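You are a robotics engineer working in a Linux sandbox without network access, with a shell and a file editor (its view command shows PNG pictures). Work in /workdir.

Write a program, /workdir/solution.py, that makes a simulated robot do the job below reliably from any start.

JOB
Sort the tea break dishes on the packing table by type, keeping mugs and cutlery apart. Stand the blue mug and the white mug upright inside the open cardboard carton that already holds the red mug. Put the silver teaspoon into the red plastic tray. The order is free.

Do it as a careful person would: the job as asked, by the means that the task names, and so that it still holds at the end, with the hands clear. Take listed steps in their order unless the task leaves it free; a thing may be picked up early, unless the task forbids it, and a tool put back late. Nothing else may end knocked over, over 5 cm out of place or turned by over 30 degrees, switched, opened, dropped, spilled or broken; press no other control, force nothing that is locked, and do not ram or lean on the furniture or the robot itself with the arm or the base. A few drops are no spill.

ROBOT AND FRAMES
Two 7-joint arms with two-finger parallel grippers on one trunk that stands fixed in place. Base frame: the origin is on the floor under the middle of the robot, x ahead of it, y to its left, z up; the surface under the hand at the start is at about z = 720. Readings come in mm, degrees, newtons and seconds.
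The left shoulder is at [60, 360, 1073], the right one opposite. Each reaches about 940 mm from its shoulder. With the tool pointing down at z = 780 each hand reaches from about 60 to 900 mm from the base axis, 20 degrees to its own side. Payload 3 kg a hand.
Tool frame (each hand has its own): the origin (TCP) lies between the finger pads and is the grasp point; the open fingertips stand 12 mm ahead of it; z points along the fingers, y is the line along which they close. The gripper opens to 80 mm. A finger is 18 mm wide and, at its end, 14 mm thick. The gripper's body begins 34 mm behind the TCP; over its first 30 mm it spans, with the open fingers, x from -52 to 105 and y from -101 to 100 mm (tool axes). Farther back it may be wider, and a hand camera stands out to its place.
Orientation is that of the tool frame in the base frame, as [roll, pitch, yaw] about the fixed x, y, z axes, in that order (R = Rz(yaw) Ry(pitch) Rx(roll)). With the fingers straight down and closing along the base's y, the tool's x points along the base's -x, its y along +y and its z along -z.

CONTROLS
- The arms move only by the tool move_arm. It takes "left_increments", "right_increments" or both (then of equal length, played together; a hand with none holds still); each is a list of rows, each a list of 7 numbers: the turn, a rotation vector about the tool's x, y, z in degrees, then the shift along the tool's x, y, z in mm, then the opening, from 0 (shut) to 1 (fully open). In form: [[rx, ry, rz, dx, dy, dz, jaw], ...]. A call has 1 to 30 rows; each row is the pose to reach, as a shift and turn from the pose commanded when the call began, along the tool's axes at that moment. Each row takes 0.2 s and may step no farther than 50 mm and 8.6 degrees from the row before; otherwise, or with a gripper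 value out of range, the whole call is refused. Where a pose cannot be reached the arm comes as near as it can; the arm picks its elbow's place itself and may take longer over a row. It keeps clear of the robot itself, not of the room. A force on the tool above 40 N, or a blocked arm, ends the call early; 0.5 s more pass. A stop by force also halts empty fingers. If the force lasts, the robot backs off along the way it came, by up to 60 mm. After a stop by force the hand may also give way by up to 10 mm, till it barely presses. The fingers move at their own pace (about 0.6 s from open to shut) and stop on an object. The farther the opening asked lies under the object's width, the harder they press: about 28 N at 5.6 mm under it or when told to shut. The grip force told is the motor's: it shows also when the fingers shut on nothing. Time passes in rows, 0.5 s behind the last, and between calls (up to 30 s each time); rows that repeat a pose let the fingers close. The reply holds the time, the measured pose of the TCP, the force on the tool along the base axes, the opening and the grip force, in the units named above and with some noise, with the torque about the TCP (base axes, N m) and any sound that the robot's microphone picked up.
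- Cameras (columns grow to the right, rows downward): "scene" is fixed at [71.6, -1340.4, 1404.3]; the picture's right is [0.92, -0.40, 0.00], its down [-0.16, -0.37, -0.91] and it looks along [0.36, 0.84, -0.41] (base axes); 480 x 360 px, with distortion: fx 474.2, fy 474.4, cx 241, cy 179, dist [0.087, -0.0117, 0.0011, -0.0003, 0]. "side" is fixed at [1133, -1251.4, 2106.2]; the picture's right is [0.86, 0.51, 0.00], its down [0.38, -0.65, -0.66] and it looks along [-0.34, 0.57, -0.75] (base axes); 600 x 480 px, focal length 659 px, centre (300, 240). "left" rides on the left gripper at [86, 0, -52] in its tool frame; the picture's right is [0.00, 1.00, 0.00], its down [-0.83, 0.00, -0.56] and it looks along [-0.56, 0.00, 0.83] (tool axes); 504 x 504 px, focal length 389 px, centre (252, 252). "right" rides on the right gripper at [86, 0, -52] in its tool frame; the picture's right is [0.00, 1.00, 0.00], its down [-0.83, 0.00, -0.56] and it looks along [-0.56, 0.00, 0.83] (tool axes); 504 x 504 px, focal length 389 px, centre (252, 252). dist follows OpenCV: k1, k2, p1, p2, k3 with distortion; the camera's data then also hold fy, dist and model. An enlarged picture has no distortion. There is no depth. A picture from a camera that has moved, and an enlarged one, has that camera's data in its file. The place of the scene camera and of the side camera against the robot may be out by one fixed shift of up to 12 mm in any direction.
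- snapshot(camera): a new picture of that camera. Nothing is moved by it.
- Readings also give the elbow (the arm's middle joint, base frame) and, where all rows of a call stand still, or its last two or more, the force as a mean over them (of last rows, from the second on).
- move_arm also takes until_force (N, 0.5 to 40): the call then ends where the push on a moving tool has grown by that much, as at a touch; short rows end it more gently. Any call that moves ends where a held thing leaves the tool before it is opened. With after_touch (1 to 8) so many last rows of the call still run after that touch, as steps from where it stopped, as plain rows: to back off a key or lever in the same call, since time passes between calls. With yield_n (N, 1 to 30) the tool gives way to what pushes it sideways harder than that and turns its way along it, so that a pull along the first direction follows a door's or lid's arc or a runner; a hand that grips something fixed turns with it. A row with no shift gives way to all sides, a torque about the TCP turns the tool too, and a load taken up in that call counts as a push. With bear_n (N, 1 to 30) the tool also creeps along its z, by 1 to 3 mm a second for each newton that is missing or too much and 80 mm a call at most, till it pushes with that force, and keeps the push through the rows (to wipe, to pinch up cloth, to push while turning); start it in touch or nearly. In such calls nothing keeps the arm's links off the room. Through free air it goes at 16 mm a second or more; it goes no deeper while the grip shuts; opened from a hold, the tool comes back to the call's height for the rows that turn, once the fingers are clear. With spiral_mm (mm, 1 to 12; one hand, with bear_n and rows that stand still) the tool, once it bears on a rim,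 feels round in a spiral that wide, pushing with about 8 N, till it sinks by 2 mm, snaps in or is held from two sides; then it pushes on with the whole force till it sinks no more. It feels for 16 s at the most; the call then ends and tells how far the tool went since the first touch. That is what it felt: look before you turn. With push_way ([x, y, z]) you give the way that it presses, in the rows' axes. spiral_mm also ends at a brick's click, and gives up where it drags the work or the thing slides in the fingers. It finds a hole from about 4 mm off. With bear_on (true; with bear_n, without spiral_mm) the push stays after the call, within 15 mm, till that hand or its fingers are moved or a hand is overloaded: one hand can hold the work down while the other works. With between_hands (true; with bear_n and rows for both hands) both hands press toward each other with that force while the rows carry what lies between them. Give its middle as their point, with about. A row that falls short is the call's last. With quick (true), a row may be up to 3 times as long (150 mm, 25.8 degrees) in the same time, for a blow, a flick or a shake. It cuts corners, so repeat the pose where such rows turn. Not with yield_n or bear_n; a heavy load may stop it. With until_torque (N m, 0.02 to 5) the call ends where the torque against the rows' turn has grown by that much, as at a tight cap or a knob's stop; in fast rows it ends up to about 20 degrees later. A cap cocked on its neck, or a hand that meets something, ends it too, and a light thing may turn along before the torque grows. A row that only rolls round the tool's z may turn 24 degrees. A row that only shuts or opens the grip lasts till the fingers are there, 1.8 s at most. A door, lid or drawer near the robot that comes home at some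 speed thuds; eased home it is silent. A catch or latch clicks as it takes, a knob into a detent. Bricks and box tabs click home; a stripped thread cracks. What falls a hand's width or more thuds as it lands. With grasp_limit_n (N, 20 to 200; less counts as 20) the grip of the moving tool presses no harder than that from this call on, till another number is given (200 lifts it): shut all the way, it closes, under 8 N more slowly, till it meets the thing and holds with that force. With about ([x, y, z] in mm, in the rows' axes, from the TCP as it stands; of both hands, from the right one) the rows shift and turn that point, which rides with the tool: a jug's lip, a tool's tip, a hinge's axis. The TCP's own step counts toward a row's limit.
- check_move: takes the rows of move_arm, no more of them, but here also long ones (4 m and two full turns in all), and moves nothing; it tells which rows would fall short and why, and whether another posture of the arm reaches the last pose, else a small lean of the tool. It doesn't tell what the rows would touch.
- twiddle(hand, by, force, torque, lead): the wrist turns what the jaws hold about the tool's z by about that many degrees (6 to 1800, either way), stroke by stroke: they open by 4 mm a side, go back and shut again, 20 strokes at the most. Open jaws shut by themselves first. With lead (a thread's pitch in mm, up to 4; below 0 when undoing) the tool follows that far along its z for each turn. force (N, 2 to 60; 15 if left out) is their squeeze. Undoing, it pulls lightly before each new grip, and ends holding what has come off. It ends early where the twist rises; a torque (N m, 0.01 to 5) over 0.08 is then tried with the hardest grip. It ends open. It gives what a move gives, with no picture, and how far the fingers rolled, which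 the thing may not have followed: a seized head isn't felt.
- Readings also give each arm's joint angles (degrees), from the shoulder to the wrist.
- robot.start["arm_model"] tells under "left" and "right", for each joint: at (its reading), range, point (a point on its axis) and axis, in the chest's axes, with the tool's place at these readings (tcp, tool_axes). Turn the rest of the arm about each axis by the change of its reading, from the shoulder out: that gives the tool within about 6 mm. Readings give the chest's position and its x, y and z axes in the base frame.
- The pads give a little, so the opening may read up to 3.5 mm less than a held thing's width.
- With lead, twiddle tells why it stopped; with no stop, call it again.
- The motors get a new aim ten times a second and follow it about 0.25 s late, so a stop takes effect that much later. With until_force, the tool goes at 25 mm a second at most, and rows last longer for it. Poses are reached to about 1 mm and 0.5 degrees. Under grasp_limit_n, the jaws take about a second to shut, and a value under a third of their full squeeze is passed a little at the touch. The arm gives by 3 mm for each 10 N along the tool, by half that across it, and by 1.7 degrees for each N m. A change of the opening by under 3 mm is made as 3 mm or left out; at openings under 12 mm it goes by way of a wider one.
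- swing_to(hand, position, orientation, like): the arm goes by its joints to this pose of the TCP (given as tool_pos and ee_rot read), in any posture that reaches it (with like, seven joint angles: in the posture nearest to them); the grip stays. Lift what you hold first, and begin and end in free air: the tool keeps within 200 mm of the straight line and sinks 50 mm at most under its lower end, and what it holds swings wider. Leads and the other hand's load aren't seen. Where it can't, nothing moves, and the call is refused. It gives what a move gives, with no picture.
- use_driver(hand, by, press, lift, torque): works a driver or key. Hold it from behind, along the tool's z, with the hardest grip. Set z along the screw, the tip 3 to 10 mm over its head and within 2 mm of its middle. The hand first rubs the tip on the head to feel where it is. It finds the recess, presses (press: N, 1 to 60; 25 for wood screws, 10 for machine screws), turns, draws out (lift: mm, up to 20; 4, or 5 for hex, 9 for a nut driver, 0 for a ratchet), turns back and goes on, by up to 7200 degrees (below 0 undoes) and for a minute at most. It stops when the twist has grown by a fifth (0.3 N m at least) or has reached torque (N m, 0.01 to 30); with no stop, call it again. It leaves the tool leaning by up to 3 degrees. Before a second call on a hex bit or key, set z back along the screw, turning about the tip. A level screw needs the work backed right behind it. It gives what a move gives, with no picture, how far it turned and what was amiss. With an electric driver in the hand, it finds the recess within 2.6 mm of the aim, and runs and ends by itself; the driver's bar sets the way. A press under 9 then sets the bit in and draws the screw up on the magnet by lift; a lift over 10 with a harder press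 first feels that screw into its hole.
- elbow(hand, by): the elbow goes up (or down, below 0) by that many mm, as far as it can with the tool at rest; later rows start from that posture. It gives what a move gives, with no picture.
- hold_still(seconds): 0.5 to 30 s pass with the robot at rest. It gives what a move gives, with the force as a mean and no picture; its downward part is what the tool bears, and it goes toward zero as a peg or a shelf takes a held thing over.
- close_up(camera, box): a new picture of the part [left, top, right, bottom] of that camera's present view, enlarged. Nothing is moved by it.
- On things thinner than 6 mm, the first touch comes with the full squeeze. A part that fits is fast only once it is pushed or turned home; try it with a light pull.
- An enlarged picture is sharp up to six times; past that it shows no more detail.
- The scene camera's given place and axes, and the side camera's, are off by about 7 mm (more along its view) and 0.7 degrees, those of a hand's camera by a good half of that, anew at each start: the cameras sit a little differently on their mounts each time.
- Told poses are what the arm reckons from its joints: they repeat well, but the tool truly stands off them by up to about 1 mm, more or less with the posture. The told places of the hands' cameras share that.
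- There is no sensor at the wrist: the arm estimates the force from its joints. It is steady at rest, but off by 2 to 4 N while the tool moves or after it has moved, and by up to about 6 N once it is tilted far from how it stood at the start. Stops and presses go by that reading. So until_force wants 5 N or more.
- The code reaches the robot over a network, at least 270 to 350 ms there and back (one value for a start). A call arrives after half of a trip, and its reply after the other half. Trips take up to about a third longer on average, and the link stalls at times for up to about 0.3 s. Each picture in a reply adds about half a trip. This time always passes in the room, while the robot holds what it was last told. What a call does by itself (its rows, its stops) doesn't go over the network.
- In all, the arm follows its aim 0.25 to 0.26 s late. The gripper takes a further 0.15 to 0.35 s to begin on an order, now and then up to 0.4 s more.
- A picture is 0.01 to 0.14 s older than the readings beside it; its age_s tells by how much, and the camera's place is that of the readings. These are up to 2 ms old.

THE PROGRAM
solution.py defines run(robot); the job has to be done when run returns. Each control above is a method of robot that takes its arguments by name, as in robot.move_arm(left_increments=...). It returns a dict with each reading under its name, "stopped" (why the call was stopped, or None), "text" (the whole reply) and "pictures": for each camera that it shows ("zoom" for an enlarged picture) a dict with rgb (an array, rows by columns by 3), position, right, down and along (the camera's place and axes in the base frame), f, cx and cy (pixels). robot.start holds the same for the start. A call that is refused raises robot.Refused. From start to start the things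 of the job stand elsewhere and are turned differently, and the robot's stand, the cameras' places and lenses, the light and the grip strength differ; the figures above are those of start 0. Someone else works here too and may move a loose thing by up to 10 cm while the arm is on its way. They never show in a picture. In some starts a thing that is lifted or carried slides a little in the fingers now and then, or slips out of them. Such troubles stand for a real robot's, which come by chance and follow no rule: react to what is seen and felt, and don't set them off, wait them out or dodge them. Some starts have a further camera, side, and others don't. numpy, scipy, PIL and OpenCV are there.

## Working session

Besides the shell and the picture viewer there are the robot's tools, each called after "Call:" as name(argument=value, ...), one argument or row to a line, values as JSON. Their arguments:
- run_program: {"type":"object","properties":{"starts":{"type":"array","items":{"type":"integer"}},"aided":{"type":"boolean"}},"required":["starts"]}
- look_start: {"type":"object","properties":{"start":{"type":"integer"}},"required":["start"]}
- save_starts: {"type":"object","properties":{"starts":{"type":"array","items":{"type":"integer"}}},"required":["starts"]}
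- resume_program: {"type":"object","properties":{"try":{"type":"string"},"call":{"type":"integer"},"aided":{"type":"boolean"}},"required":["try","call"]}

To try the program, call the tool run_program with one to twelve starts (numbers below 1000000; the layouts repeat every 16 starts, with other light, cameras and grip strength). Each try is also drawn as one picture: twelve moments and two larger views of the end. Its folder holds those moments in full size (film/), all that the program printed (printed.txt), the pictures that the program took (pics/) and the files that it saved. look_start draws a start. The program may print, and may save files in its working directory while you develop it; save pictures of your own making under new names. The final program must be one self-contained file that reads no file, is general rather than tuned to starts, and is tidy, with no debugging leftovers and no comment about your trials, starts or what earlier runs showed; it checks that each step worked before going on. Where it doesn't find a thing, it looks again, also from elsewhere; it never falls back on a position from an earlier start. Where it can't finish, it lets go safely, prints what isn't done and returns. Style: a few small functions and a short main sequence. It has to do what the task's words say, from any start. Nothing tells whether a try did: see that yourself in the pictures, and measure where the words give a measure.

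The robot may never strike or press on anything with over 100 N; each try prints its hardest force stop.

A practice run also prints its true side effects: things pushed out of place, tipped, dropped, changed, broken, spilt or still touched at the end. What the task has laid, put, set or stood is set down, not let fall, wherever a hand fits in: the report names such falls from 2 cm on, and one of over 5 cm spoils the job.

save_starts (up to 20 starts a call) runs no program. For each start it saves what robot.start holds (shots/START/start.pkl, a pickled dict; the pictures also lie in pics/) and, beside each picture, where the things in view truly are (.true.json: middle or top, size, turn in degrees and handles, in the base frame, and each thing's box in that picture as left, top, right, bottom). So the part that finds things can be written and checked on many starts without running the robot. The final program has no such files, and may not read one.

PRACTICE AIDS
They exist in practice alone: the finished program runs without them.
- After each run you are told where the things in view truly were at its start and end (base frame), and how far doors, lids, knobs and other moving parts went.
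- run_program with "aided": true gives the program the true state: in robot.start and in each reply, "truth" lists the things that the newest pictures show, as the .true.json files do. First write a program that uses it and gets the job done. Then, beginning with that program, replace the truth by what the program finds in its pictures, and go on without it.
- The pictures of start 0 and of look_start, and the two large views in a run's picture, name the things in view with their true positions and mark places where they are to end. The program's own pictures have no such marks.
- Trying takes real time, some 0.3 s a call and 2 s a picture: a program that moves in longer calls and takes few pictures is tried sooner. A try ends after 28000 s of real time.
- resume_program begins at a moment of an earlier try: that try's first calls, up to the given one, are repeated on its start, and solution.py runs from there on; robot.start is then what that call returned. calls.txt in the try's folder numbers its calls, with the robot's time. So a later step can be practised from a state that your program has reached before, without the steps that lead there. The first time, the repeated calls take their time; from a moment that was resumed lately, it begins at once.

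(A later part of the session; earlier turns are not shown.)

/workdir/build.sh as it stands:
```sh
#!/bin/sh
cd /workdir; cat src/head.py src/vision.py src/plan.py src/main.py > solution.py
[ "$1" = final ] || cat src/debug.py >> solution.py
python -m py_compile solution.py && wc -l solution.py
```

View /workdir/runs/024_start74/film.png

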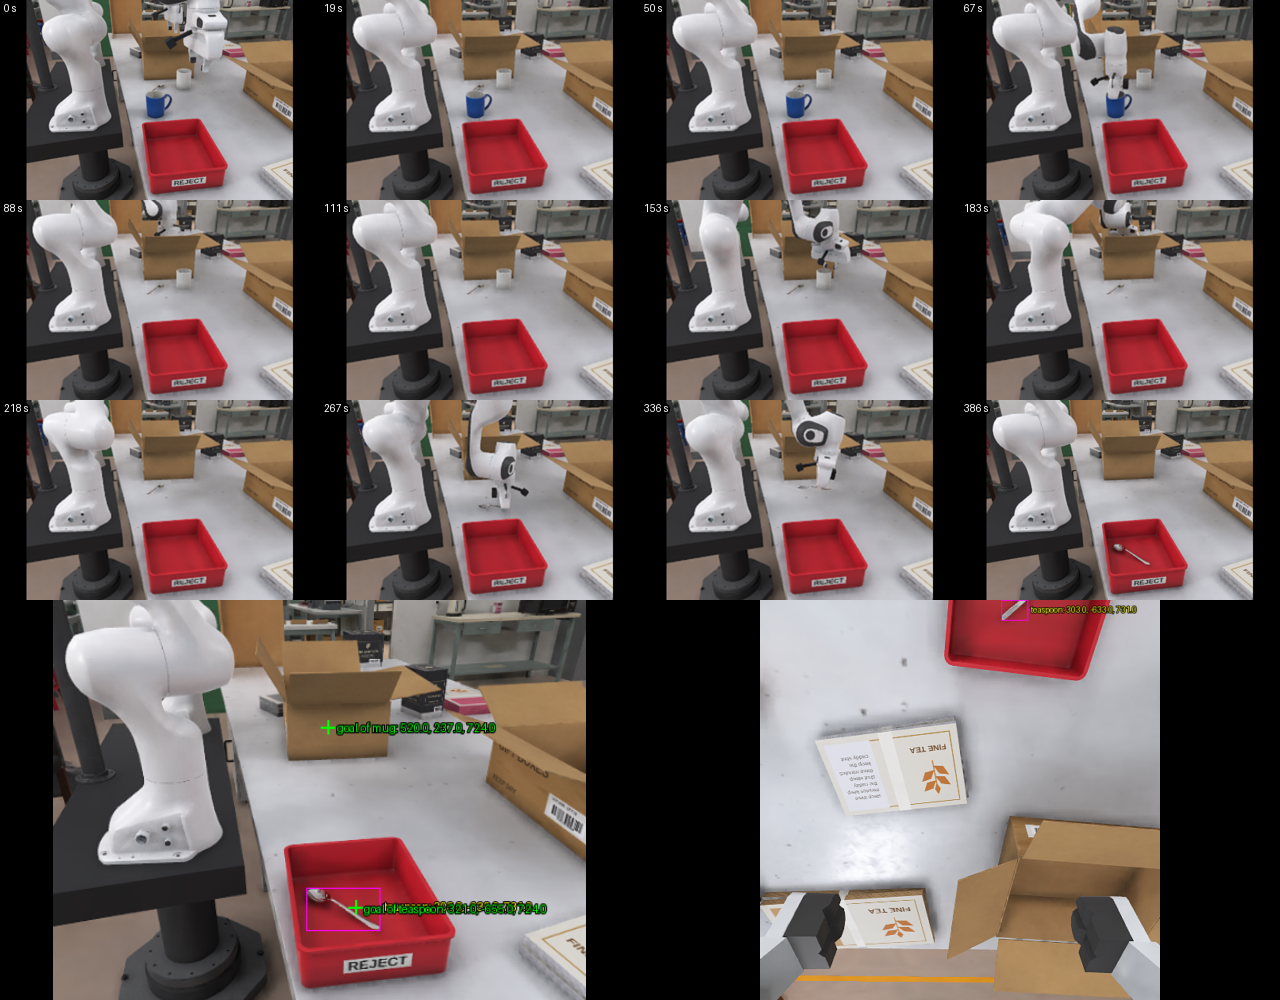

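View /workdir/runs/024_start71/film.png

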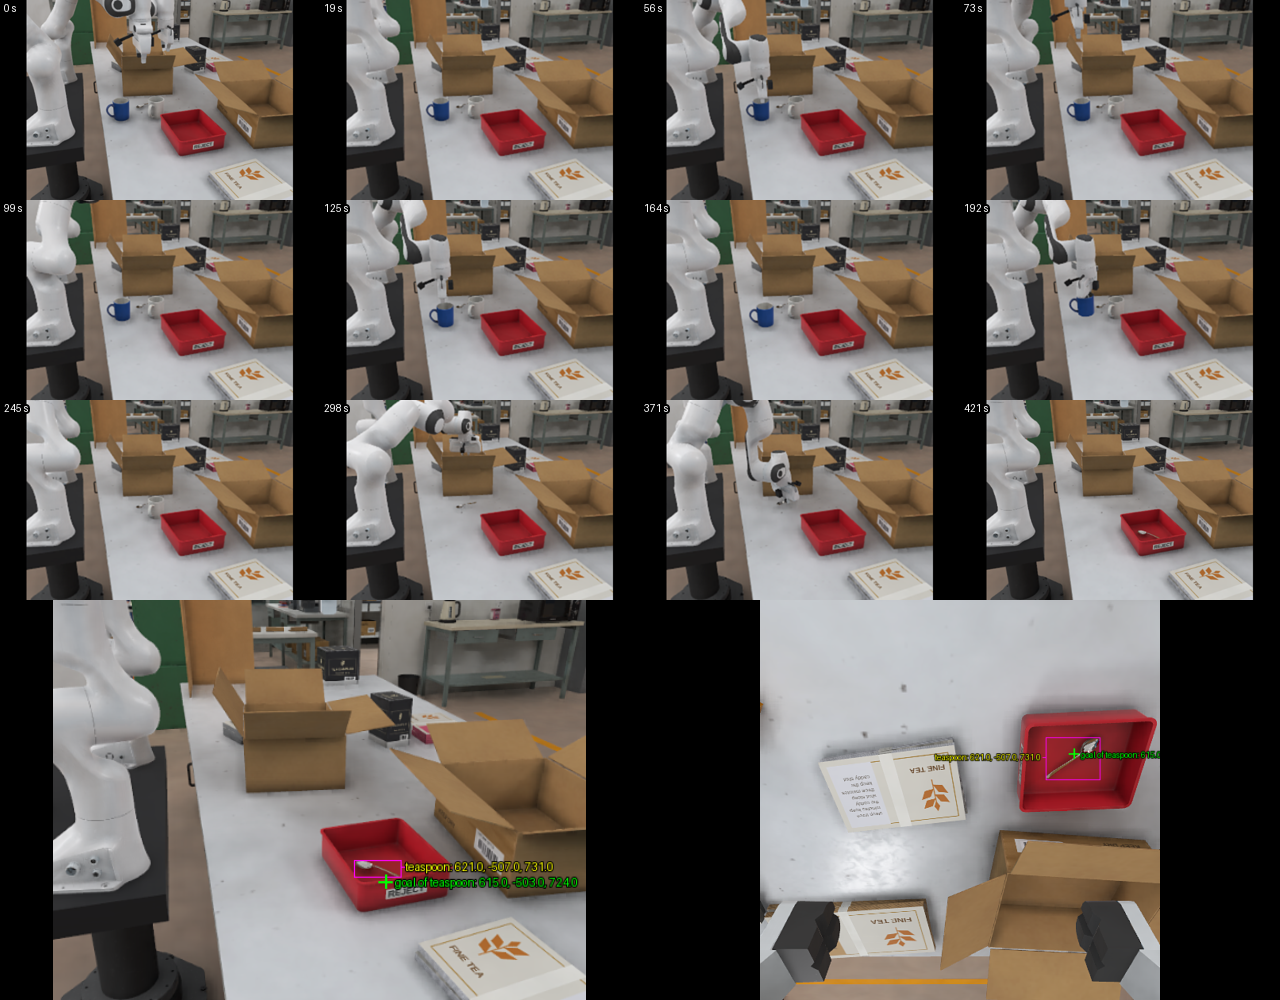

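```bash
cd /workdir; ./build.sh
```

```text
935 solution.py
```

Call:
run_program(
  starts=[74,71],
)

```text
start 74: the program ran to its end; ended at 394 s after 147 calls; force stops 0; side effects: none; picture: runs/025_start74/film.png
truly, at the start (base frame, mm): mug middle [335.0, -356.0, 767.0], turned 9.0 degrees; open carton top [520.0, 237.0, 724.0], turned -98.0 degrees; mug middle [530.0, -88.0, 767.0], turned 99.0 degrees; teaspoon middle [375.0, -106.0, 727.0], turned 38.0 degrees; reject tray top [321.0, -655.0, 724.0], turned -6.0 degrees; wide carton second end flap middle [483.0, -24.0, 941.0], turned to 135.3 degrees (shut 0.0, open 120.0); reject tray middle [321.0, -655.0, 755.0], turned -6.0 degrees; wide carton first long flap middle [333.0, 263.0, 957.0], turned to 120.1 degrees (shut 0.0, open 120.0); shallow carton first long flap middle [730.0, -424.0, 897.0], turned to 160.6 degrees (shut 0.0, open 120.0); wide carton middle [520.0, 237.0, 805.0], turned -98.0 degrees; wide carton second long flap middle [741.0, 206.0, 904.0], turned to 170.7 degrees (shut 0.0, open 120.0)
truly, at the end (base frame, mm): mug middle [561.0, 184.0, 771.0], turned 50.0 degrees; open carton top [520.0, 237.0, 724.0], turned -98.0 degrees; mug middle [483.0, 295.0, 771.0], turned 118.0 degrees; teaspoon middle [304.0, -634.0, 731.0], turned 129.0 degrees; reject tray top [321.0, -655.0, 724.0], turned -6.0 degrees
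truly, parts that move: wide carton second end flap turns from 0 (shut) to 120 (open) degrees: 135.3 at the start, 135.3 to 135.3 on the way, 135.3 at the end; wide carton first long flap turns from 0 (shut) to 120 (open) degrees: 120.1 at the start, 120.1 to 120.2 on the way, 120.2 at the end; shallow carton first long flap turns from 0 (shut) to 120 (open) degrees: 160.6 at the start, 160.6 to 160.6 on the way, 160.6 at the end; wide carton second long flap turns from 0 (shut) to 120 (open) degrees: 170.7 at the start, 170.7 to 170.8 on the way, 170.8 at the end; wide carton first end flap turns from 0 (shut) to 120 (open) degrees: 135.3 at the start, 135.3 to 135.3 on the way, 135.3 at the end; shallow carton first end flap turns from 0 (shut) to 120 (open) degrees: 150.4 at the start, 150.4 to 150.4 on the way, 150.4 at the end

start 71: the program ran to its end; ended at 375 s after 146 calls; force stops 0; side effects: none; picture: runs/025_start71/film.png
truly, at the start (base frame, mm): mug middle [330.0, -247.0, 767.0], turned -168.0 degrees; mug middle [508.0, -281.0, 767.0], turned -132.0 degrees; teaspoon middle [501.0, -130.0, 727.0], turned -156.0 degrees; reject tray top [615.0, -503.0, 724.0], turned 3.0 degrees; wide carton second end flap middle [533.0, -44.0, 941.0], turned to 135.3 degrees (shut 0.0, open 120.0); wide carton second long flap middle [791.0, 186.0, 904.0], turned to 170.7 degrees (shut 0.0, open 120.0); wide carton middle [570.0, 217.0, 805.0], turned -98.0 degrees; wide carton first long flap middle [383.0, 243.0, 957.0], turned to 120.1 degrees (shut 0.0, open 120.0); shallow carton first long flap middle [780.0, -444.0, 897.0], turned to 160.6 degrees (shut 0.0, open 120.0); reject tray middle [615.0, -503.0, 755.0], turned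 3.0 degrees; mug middle [636.0, 311.0, 771.0], turned -90.0 degrees; shallow carton first end flap middle [1023.0, -199.0, 905.0], turned to 150.4 degrees (shut 0.0, open 120.0)
truly, at the end (base frame, mm): mug middle [555.0, 208.0, 771.0], turned -157.0 degrees; open carton top [570.0, 217.0, 724.0], turned -98.0 degrees; mug middle [545.0, 102.0, 771.0], turned -132.0 degrees; teaspoon middle [629.0, -497.0, 731.0], turned 122.0 degrees; reject tray top [615.0, -503.0, 724.0], turned 3.0 degrees
truly, parts that move: wide carton second end flap turns from 0 (shut) to 120 (open) degrees: 135.3 at the start, 135.3 to 135.3 on the way, 135.3 at the end; wide carton second long flap turns from 0 (shut) to 120 (open) degrees: 170.7 at the start, 170.7 to 170.8 on the way, 170.8 at the end; wide carton first long flap turns from 0 (shut) to 120 (open) degrees: 120.1 at the start, 120.1 to 120.2 on the way, 120.2 at the end; shallow carton first long flap turns from 0 (shut) to 120 (open) degrees: 160.6 at the start, 160.6 to 160.6 on the way, 160.6 at the end; shallow carton first end flap turns from 0 (shut) to 120 (open) degrees: 150.4 at the start, 150.4 to 150.4 on the way, 150.4 at the end; wide carton first end flap turns from 0 (shut) to 120 (open) degrees: 135.3 at the start, 135.3 to 135.3 on the way, 135.3 at the end; shallow carton second end flap turns from 0 (shut) to 120 (open) degrees: 150.4 at the start, 150.4 to 150.4 on the way, 150.4 at the end
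The teaspoon slipped out of the fingers; looking for it again.
```

```bash
cd /workdir; python - <<'E'
import re,pickle,glob,numpy as np
def T(d): return [(float(l.split()[1]),l.split()[3]) for l in open(f'runs/{d}/calls.txt') if l[0].isdigit()]
a,b=T('024_start74'),T('025_start74')
tr={int(l.split()[0]):l.strip() for l in open('runs/025_start74/trace.txt') if l[0].isdigit()}
for i in range(1,len(a)):
    da,db=a[i][0]-a[i-1][0],b[i][0]-b[i-1][0]
    if abs(da-db)>0.45: print(i+1,a[i][1],round(da,1),round(db,1),tr.get(i+1,'')[:170])
print()
for f in sorted(glob.glob('runs/02[35]_*/trace.txt')):
    best=[]
    for l in open(f):
        m=re.search(r' F \[(.*?)\]',l)
        if m: best.append((np.linalg.norm(eval(m[1])),l.strip()[:140]))
    print(f.split('/')[1], '%.0f'%max(best)[0], max(best)[1])
E
grep -E "plan_move|find_rim|find_handle" runs/025_start74/trace.txt | cut -c1-200; sed -n '/^8[89] /,/^101 /p' runs/025_start74/trace.txt | cut -c1-200
```

```text
5 move_arm 3.9 4.6 5 move_ l 14.4 [432.0, 100.5, 1399.7] w 80.1 0.1 F [0.3, -0.7, 0.6]
7 move_arm 2.7 3.4 7 move_ l 18.2 [520.0, 418.8, 1360.8] w 80.1 0.1 F [0.9, -0.2, 0.2]
9 move_arm 1.7 2.5 9 move_ l 21.1 [430.3, 330.8, 1400.0] w 80.1 0.1 F [0.3, -0.1, 0.6]
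16 move_arm 2.9 2.2 16 move_ r 35.4 [430.5, -398.8, 1400.8] w 80.1 0.1 F [-0.3, -0.5, 0.9]
18 swing_to 5.1 4.3 18 swing r 40.0 [400.3, -759.6, 1300.3] w 80.1 0.1 F [-0.6, -1.6, -0.4]
19 move_arm 10.7 10.2 19 move_ l 50.2 [400.0, 759.7, 1300.2] w 40.0 0.1 F [-0.6, -0.2, 0.4]
40 move_arm 3.9 4.9 40 move_ l 111.7 [427.8, 98.0, 1397.1] w 79.6 0.1 F [0.7, -0.6, 0.0]
44 move_arm 1.8 2.6 44 move_ l 117.9 [430.3, 330.1, 1400.6] w 79.6 0.1 F [0.2, 0.0, 0.6]
51 move_arm 3.2 2.1 51 move_ r 132.5 [429.9, -398.2, 1401.4] w 80.1 0.1 F [1.0, -0.7, 0.5]
53 swing_to 2.1 5.0 53 swing r 137.9 [400.3, -759.6, 1300.3] w 80.1 0.1 F [-0.8, -0.7, 0.8]
54 move_arm 11.1 13.1 54 move_ r 151.0 [400.3, -759.6, 1300.3] w 40.0 0.1 F [-0.7, -0.9, 0.7]
80 swing_to 2.1 2.9 80 swing l 218.0 [400.8, 759.1, 1300.4] w 79.6 0.0 F [-1.3, -0.2, 0.6]
88 move_arm 12.3 12.8 88 move_ r 246.1 [400.2, -759.6, 1300.2] w 39.5 0.2 F [-0.2, -0.7, 0.7]
102 move_arm 4.0 4.6 102 move_ l 287.1 [429.7, 100.8, 1400.4] w 79.6 0.1 F [1.6, -0.2, 0.1]
106 move_arm 2.6 1.8 106 move_ l 292.3 [429.7, 330.0, 1399.2] w 79.6 0.0 F [1.3, -0.7, 0.9]
108 swing_to 2.8 4.5 108 swing l 297.1 [399.9, 760.0, 1300.8] w 79.6 0.1 F [-0.3, -0.5, 0.5]
111 move_arm 3.0 2.2 111 move_ r 304.5 [531.3, -329.8, 1329.9] w 80.1 0.1 F [-0.3, 1.1, -0.4]
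113 move_arm 3.0 2.1 113 move_ r 307.0 [429.1, -398.8, 1400.3] w 80.1 0.0 F [0.1, 0.2, 0.6]
116 move_arm 10.4 9.8 116 move_ r 321.5 [400.2, -760.8, 1300.4] w 40.0 0.1 F [-0.6, -0.7, -1.2]
131 move_arm 2.6 1.9 131 move_ r 358.4 [306.3, -637.5, 738.0] w 40.0 0.2 F [-0.6, 1.3, 0.2]
132 move_arm 4.1 4.6 132 move_ r 363.0 [307.9, -637.0, 1139.3] w 40.0 0.1 F [-0.6, 0.6, 0.3]
134 move_arm 4.6 4.0 134 move_ l 369.3 [429.6, 100.0, 1399.4] w 79.6 0.0 F [0.7, -1.3, 0.8]
136 move_arm 2.7 3.5 136 move_ l 373.2 [521.0, 418.9, 1359.9] w 79.6 0.1 F [3.0, -1.0, -0.3]
140 swing_to 2.9 2.2 140 swing l 378.2 [399.7, 759.5, 1300.3] w 79.6 0.1 F [0.2, 0.5, 0.4]
141 move_arm 4.2 4.7 141 move_ r 382.9 [449.8, -121.2, 1347.8] w 80.1 0.0 F [0.5, -0.1, 0.0]
143 move_arm 2.3 2.8 143 move_ r 386.0 [529.9, -327.9, 1330.0] w 80.1 0.0 F [0.6, -1.3, 0.8]

023_start55 7 29 move_ l 72.6 [345.3, -280.6, 1140.2] w 5.7 36.1 F [-0.2, -0.6, -7.2]
023_start56 5 61 move_ l 160.0 [649.0, -34.8, 844.1] w 5.5 42.4 F [1.7, -0.2, -4.3]
023_start57 5 2 move_ r 3.3 [627.2, -185.3, 1140.7] w 80.1 0.1 F [1.8, -3.0, -3.2]
023_start58 6 110 move_ l 288.3 [423.1, -298.8, 786.5] w 4.9 32.0 F [-3.3, 0.8, 4.4]
023_start59 4 48 move_ l 127.4 [540.9, -233.9, 843.8] w 5.9 23.9 F [-1.1, 0.2, -4.1]
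023_start60 5 63 move_ r 168.4 [556.0, -311.2, 1140.3] w 5.7 26.7 F [0.1, 0.8, -5.2]
023_start61 6 32 move_ l 76.2 [523.9, 84.4, 1141.3] w 4.3 37.6 F [2.6, -2.5, -4.2]
023_start62 5 115 move_ l 298.9 [726.4, 327.7, 1139.2] w 5.5 40.6 F [0.5, 2.1, -4.9]
023_start63 5 89 move_ l 230.8 [525.3, -103.8, 786.1] w 5.8 36.3 F [2.7, -0.7, 4.1]
023_start64 5 27 move_ l 68.3 [350.4, -201.7, 845.2] w 5.9 31.8 F [1.5, -1.0, -4.3]
023_start65 5 29 move_ l 76.1 [458.6, -83.1, 1140.5] w 5.2 23.9 F [1.8, -0.5, -4.7]
023_start66 6 91 move_ l 240.4 [540.5, -225.5, 898.6] w 6.0 43.0 F [1.4, -2.3, -5.3]
025_start71 5 27 move_ l 67.4 [348.7, -280.5, 844.6] w 5.8 22.2 F [0.4, -3.3, -3.6]
025_start74 4 64 move_ r 173.9 [546.3, -229.5, 1140.2] w 4.4 41.5 F [-2.0, -0.8, -3.8]
  plan_move -> left blue cost 31 way 5 pick [330, -320, 786, -21, 0, 0] hov [350, -285, 896, -21, 0, 0] place [536, 201, 790, 22, 0, 0] (3s)
  find_rim -> blue[318, -358]@9 (0s)
  plan_move -> right white cost 123 way 5 pick [561, -132, 791, 402, -10, 0] hov [547, -230, 899, 402, -10, 0] place [522, 265, 795, 427, -10, 0] (5s)
  find_rim -> white[530, -111]@102 (0s)
  plan_move -> right spoon cost 147 way 2 pick [345, -126, 733, 396, 0, 0] hov [365, -161, 843, 396, 0, 0] place [451, -332, 733, 525, 0, 0] (6s)
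  find_handle -> spoon[382, -101]@-144 (0s)
  plan_move -> right spoon cost 59 way 4 pick [420, -319, 734, 348, 10, 0] hov [438, -323, 842, 348, 10, 0] place [306, -637, 738, 309, 10, 0] (3s)
  find_handle -> spoon[404, -319]@-12 (0s)
88 move_ r 246.1 [400.2, -759.6, 1300.2] w 39.5 0.2 F [-0.2, -0.7, 0.7] 
89 swing r 249.6 [364.8, -160.3, 1140.0] w 39.5 0.0 F [0.4, -1.0, 1.2] 
90 move_ r 253.3 [342.4, -126.7, 793.2] w 39.5 0.0 F [-0.6, -1.3, 0.0] 
91 snap right
  find_handle -> spoon[382, -101]@-144 (0s)
92 move_ r 254.9 [344.9, -126.8, 793.4] w 39.5 0.1 F [-0.6, -0.7, 0.1] 
93 move_ r 259.7 [345.5, -126.6, 745.0] w 39.5 0.1 F [-0.3, 0.3, 1.4] 
94 move_ r 261.6 [345.0, -128.2, 732.8] w 39.5 0.0 F [-1.0, -1.4, 1.5] 
95 move_ r 263.5 [345.0, -128.2, 732.8] w 7.3 42.2 F [-1.0, -1.3, 1.4] 
  take -> True (44s)
96 move_ r 264.6 [345.3, -126.9, 753.1] w 7.3 41.6 F [-0.3, -0.2, -1.7] 
97 move_ r 269.3 [450.9, -331.5, 751.6] w 7.3 42.2 F [-0.7, 1.1, -0.3] 
98 move_ r 272.2 [450.8, -331.6, 733.0] w 7.3 42.1 F [-0.9, -2.6, 0.0] stopped in row 10 (right hand): the force on the tool changed by as much as
  set_down -> True (6s)
99 move_ r 274.0 [450.8, -331.6, 733.0] w 40.3 0.1 F [-0.8, -2.5, -0.5] 
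100 move_ r 278.4 [450.2, -331.5, 1140.3] w 40.3 0.0 F [-1.2, -0.3, 0.9] 
101 swing r 282.5 [399.9, -759.9, 1300.3] w 40.3 0.0 F [1.5, -0.4, -1.0] 
```

```bash
cd /workdir; cat > solution.py <<'E'
def run(robot):
    print(robot.start.get("stopped"))
    print(robot.start["text"][:900])
E
```

```text
(no output)
```

Call:
resume_program(
  try="024_start74",
  call=131,
)

```text
start 74: the program ran to its end; ended at 353 s after 0 calls; force stops 1, the hardest at 40 N; side effects: none; picture: runs/026_start74/film.png
truly, at the start (base frame, mm): mug middle [335.0, -356.0, 767.0], turned 9.0 degrees; open carton top [520.0, 237.0, 724.0], turned -98.0 degrees; mug middle [530.0, -88.0, 767.0], turned 99.0 degrees; teaspoon middle [375.0, -106.0, 727.0], turned 38.0 degrees; reject tray top [321.0, -655.0, 724.0], turned -6.0 degrees; wide carton second end flap middle [483.0, -24.0, 941.0], turned to 135.3 degrees (shut 0.0, open 120.0); reject tray middle [321.0, -655.0, 755.0], turned -6.0 degrees; wide carton first long flap middle [333.0, 263.0, 957.0], turned to 120.1 degrees (shut 0.0, open 120.0); shallow carton first long flap middle [730.0, -424.0, 897.0], turned to 160.6 degrees (shut 0.0, open 120.0); wide carton middle [520.0, 237.0, 805.0], turned -98.0 degrees; wide carton second long flap middle [741.0, 206.0, 904.0], turned to 170.7 degrees (shut 0.0, open 120.0)
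truly, at the end (base frame, mm): mug middle [561.0, 182.0, 771.0], turned 49.0 degrees; open carton top [520.0, 237.0, 724.0], turned -98.0 degrees; mug middle [482.0, 296.0, 771.0], turned 118.0 degrees; teaspoon middle [303.0, -633.0, 731.0], turned 129.0 degrees; reject tray top [321.0, -655.0, 724.0], turned -6.0 degrees; reject tray middle [321.0, -655.0, 755.0], turned -6.0 degrees; banded leaflet pack middle [647.0, -901.0, 727.0], turned -80.0 degrees; banded leaflet pack middle [649.0, -902.0, 742.0], turned -82.0 degrees
truly, parts that move: wide carton second end flap turns from 0 (shut) to 120 (open) degrees: 135.3 at the start, 135.3 to 135.3 on the way, 135.3 at the end; wide carton first long flap turns from 0 (shut) to 120 (open) degrees: 120.1 at the start, 120.1 to 120.2 on the way, 120.2 at the end; shallow carton first long flap turns from 0 (shut) to 120 (open) degrees: 160.6 at the start, 160.6 to 160.6 on the way, 160.6 at the end; wide carton second long flap turns from 0 (shut) to 120 (open) degrees: 170.7 at the start, 170.7 to 170.8 on the way, 170.8 at the end; wide carton first end flap turns from 0 (shut) to 120 (open) degrees: 135.3 at the start, 135.3 to 135.3 on the way, 135.3 at the end; shallow carton first end flap turns from 0 (shut) to 120 (open) degrees: 150.4 at the start, 150.4 to 150.4 on the way, 150.4 at the end
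None
t: 352.4
left_tool_pos: [400.5, 759.9, 1300.2]
left_ee_rot: [-179.8, 0.1, 179.8]
left_force: [0.7, -0.4, 0.0]
left_mean force: [0.54, -0.32, -0.06]
left_torque: [0.09, 0.08, 0.03]
left_grip_width: 80.1
left_gripper_force: 0.0
left_joint angles: [-78.6, -4.3, 27.4, 89.0, 2.2, 94.9, -51.3]
left_elbow: [107.0, 401.0, 1394.1]
right_tool_pos: [314.6, -648.8, 737.8]
right_ee_rot: [180.0, -10.1, 128.7]
right_force: [0.0, 0.8, -2.0]
right_mean force: [-0.82, 1.2, -1.02]
right_torque: [0.24, -0.01, 0.22]
right_grip_width: 40.0
right_gripper_force: 0.2
right_joint angles: [-47.3, 24.2, -0.9, 148.6, 2.9, 17.3, 0.3]
right_elbow: [198.2, -511.0, 1328.2]
right joints allow a turn about the tool's z of: [160.0, -260.0]
chest position: [0.0, -0.3, 1072.9]
chest axes: [[1.0, 0.0, 0.0], [0.0, 1.0, 0.0], [0.0, 0.0, 1.0]]
stops so far: 1, the hardest at 40 N
```

```bash
cd /workdir; ./build.sh final; md5sum solution.py
```

```text
892 solution.py
704fa201f9a7f634c9c0bc9510bcc71d  solution.py
```

```bash
cd /workdir; sed -n '/^116 /,/^133 /p' runs/025_start74/trace.txt | cut -c1-230; cat > solution.py <<'E'
def run(robot):
    print(robot.start.get("stopped"))
    print("\n".join(l for l in robot.start["text"].split("\n") if not l.startswith("chest")))
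E
```

```text
116 move_ r 321.5 [400.2, -760.8, 1300.4] w 40.0 0.1 F [-0.6, -0.7, -1.2] 
117 swing r 324.1 [438.4, -323.7, 1139.9] w 40.0 0.1 F [-0.2, -1.5, 0.7] 
118 move_ r 327.6 [430.2, -319.8, 792.7] w 40.0 0.1 F [-0.4, 0.5, 1.7] 
119 snap right
  find_handle -> spoon[404, -319]@-12 (0s)
120 move_ r 329.5 [429.0, -324.3, 793.3] w 40.0 0.1 F [-0.8, 0.5, 0.5] 
121 move_ r 334.4 [420.8, -322.4, 746.2] w 40.0 0.2 F [0.0, -1.1, 1.7] 
122 move_ r 336.3 [419.1, -322.3, 734.0] w 40.0 0.2 F [-0.8, -0.7, 0.8] 
123 move_ r 338.4 [419.1, -322.3, 734.0] w 5.2 42.1 F [-0.7, -0.7, 0.8] 
  take -> True (49s)
124 move_ r 339.6 [419.8, -319.4, 753.5] w 5.2 42.3 F [-1.5, 0.4, 1.1] 
125 move_ r 340.9 [407.1, -354.3, 754.6] w 5.2 42.4 F [-1.4, -0.1, -1.3] 
126 move_ r 342.5 [406.3, -355.1, 842.8] w 5.2 42.0 F [-0.4, -0.3, -0.6] 
127 move_ r 346.5 [307.1, -636.6, 843.0] w 5.2 42.2 F [-0.8, -1.2, 0.8] 
128 move_ r 349.4 [306.0, -637.2, 797.9] w 5.2 42.2 F [-1.1, 0.7, 0.3] 
129 move_ r 354.3 [305.7, -637.4, 749.6] w 5.2 42.2 F [-0.4, -1.3, 3.1] 
130 move_ r 356.5 [306.3, -637.4, 737.9] w 5.2 41.8 F [-0.6, 0.2, -0.1] stopped in row 7 (right hand): the force on the tool changed by as much as 
  set_down -> True (19s)
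131 move_ r 358.4 [306.3, -637.5, 738.0] w 40.0 0.2 F [-0.6, 1.3, 0.2] 
132 move_ r 363.0 [307.9, -637.0, 1139.3] w 40.0 0.1 F [-0.6, 0.6, 0.3] 
133 swing r 365.3 [400.2, -760.2, 1300.3] w 40.0 0.0 F [-0.1, -0.6, -0.1] 
```

Call:
resume_program(
  try="024_start74",
  call=130,
)

```text
start 74: the program ran to its end; ended at 350 s after 0 calls; force stops 1, the hardest at 40 N; side effects: teaspoon is still touched; picture: runs/027_start74/film.png
truly, at the start (base frame, mm): mug middle [335.0, -356.0, 767.0], turned 9.0 degrees; open carton top [520.0, 237.0, 724.0], turned -98.0 degrees; mug middle [530.0, -88.0, 767.0], turned 99.0 degrees; teaspoon middle [375.0, -106.0, 727.0], turned 38.0 degrees; reject tray top [321.0, -655.0, 724.0], turned -6.0 degrees; wide carton second end flap middle [483.0, -24.0, 941.0], turned to 135.3 degrees (shut 0.0, open 120.0); reject tray middle [321.0, -655.0, 755.0], turned -6.0 degrees; wide carton first long flap middle [333.0, 263.0, 957.0], turned to 120.1 degrees (shut 0.0, open 120.0); shallow carton first long flap middle [730.0, -424.0, 897.0], turned to 160.6 degrees (shut 0.0, open 120.0); wide carton middle [520.0, 237.0, 805.0], turned -98.0 degrees; wide carton second long flap middle [741.0, 206.0, 904.0], turned to 170.7 degrees (shut 0.0, open 120.0)
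truly, at the end (base frame, mm): mug middle [561.0, 182.0, 771.0], turned 49.0 degrees; open carton top [520.0, 237.0, 724.0], turned -98.0 degrees; mug middle [482.0, 296.0, 771.0], turned 118.0 degrees; teaspoon middle [303.0, -633.0, 731.0], turned 129.0 degrees; reject tray top [321.0, -655.0, 724.0], turned -6.0 degrees; reject tray middle [321.0, -655.0, 755.0], turned -6.0 degrees; banded leaflet pack middle [647.0, -901.0, 727.0], turned -80.0 degrees; banded leaflet pack middle [649.0, -902.0, 742.0], turned -82.0 degrees
truly, parts that move: wide carton second end flap turns from 0 (shut) to 120 (open) degrees: 135.3 at the start, 135.3 to 135.3 on the way, 135.3 at the end; wide carton first long flap turns from 0 (shut) to 120 (open) degrees: 120.1 at the start, 120.1 to 120.2 on the way, 120.2 at the end; shallow carton first long flap turns from 0 (shut) to 120 (open) degrees: 160.6 at the start, 160.6 to 160.6 on the way, 160.6 at the end; wide carton second long flap turns from 0 (shut) to 120 (open) degrees: 170.7 at the start, 170.7 to 170.8 on the way, 170.8 at the end; wide carton first end flap turns from 0 (shut) to 120 (open) degrees: 135.3 at the start, 135.3 to 135.3 on the way, 135.3 at the end; shallow carton first end flap turns from 0 (shut) to 120 (open) degrees: 150.4 at the start, 150.4 to 150.4 on the way, 150.4 at the end
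stopped in row 6 (right hand): the force on the tool passed its limit at 40 N (the readings are from after the stop); the commanded pose is now the measured one
t: 349.8
left_tool_pos: [400.4, 759.9, 1300.2]
left_ee_rot: [-179.8, 0.1, 179.9]
left_force: [0.6, -0.3, -0.1]
left_torque: [0.09, 0.07, 0.04]
left_grip_width: 80.1
left_gripper_force: 0.2
left_joint angles: [-78.6, -4.3, 27.4, 89.0, 2.2, 94.9, -51.3]
left_elbow: [107.1, 400.9, 1394.0]
right_tool_pos: [315.9, -649.0, 737.8]
right_ee_rot: [-180.0, -10.1, 128.7]
right_force: [-1.1, 1.6, 0.2]
right_torque: [0.19, -0.12, 0.23]
right_grip_width: 6.0
right_gripper_force: 42.1
right_joint angles: [-47.2, 24.2, -0.9, 148.5, 2.9, 17.4, 0.4]
right_elbow: [198.0, -511.0, 1326.8]
right joints allow a turn about the tool's z of: [160.0, -260.0]
stops so far: 1, the hardest at 40 N
stopped in row 6 (right hand): the force on the tool passed its limit at 40 N (the readings are from after the stop); the commanded pose is now the measured one
```

```bash
cd /workdir; cp solution.py tmp/probe.py; ./build.sh final; md5sum solution.py
```

```text
892 solution.py
704fa201f9a7f634c9c0bc9510bcc71d  solution.py
```

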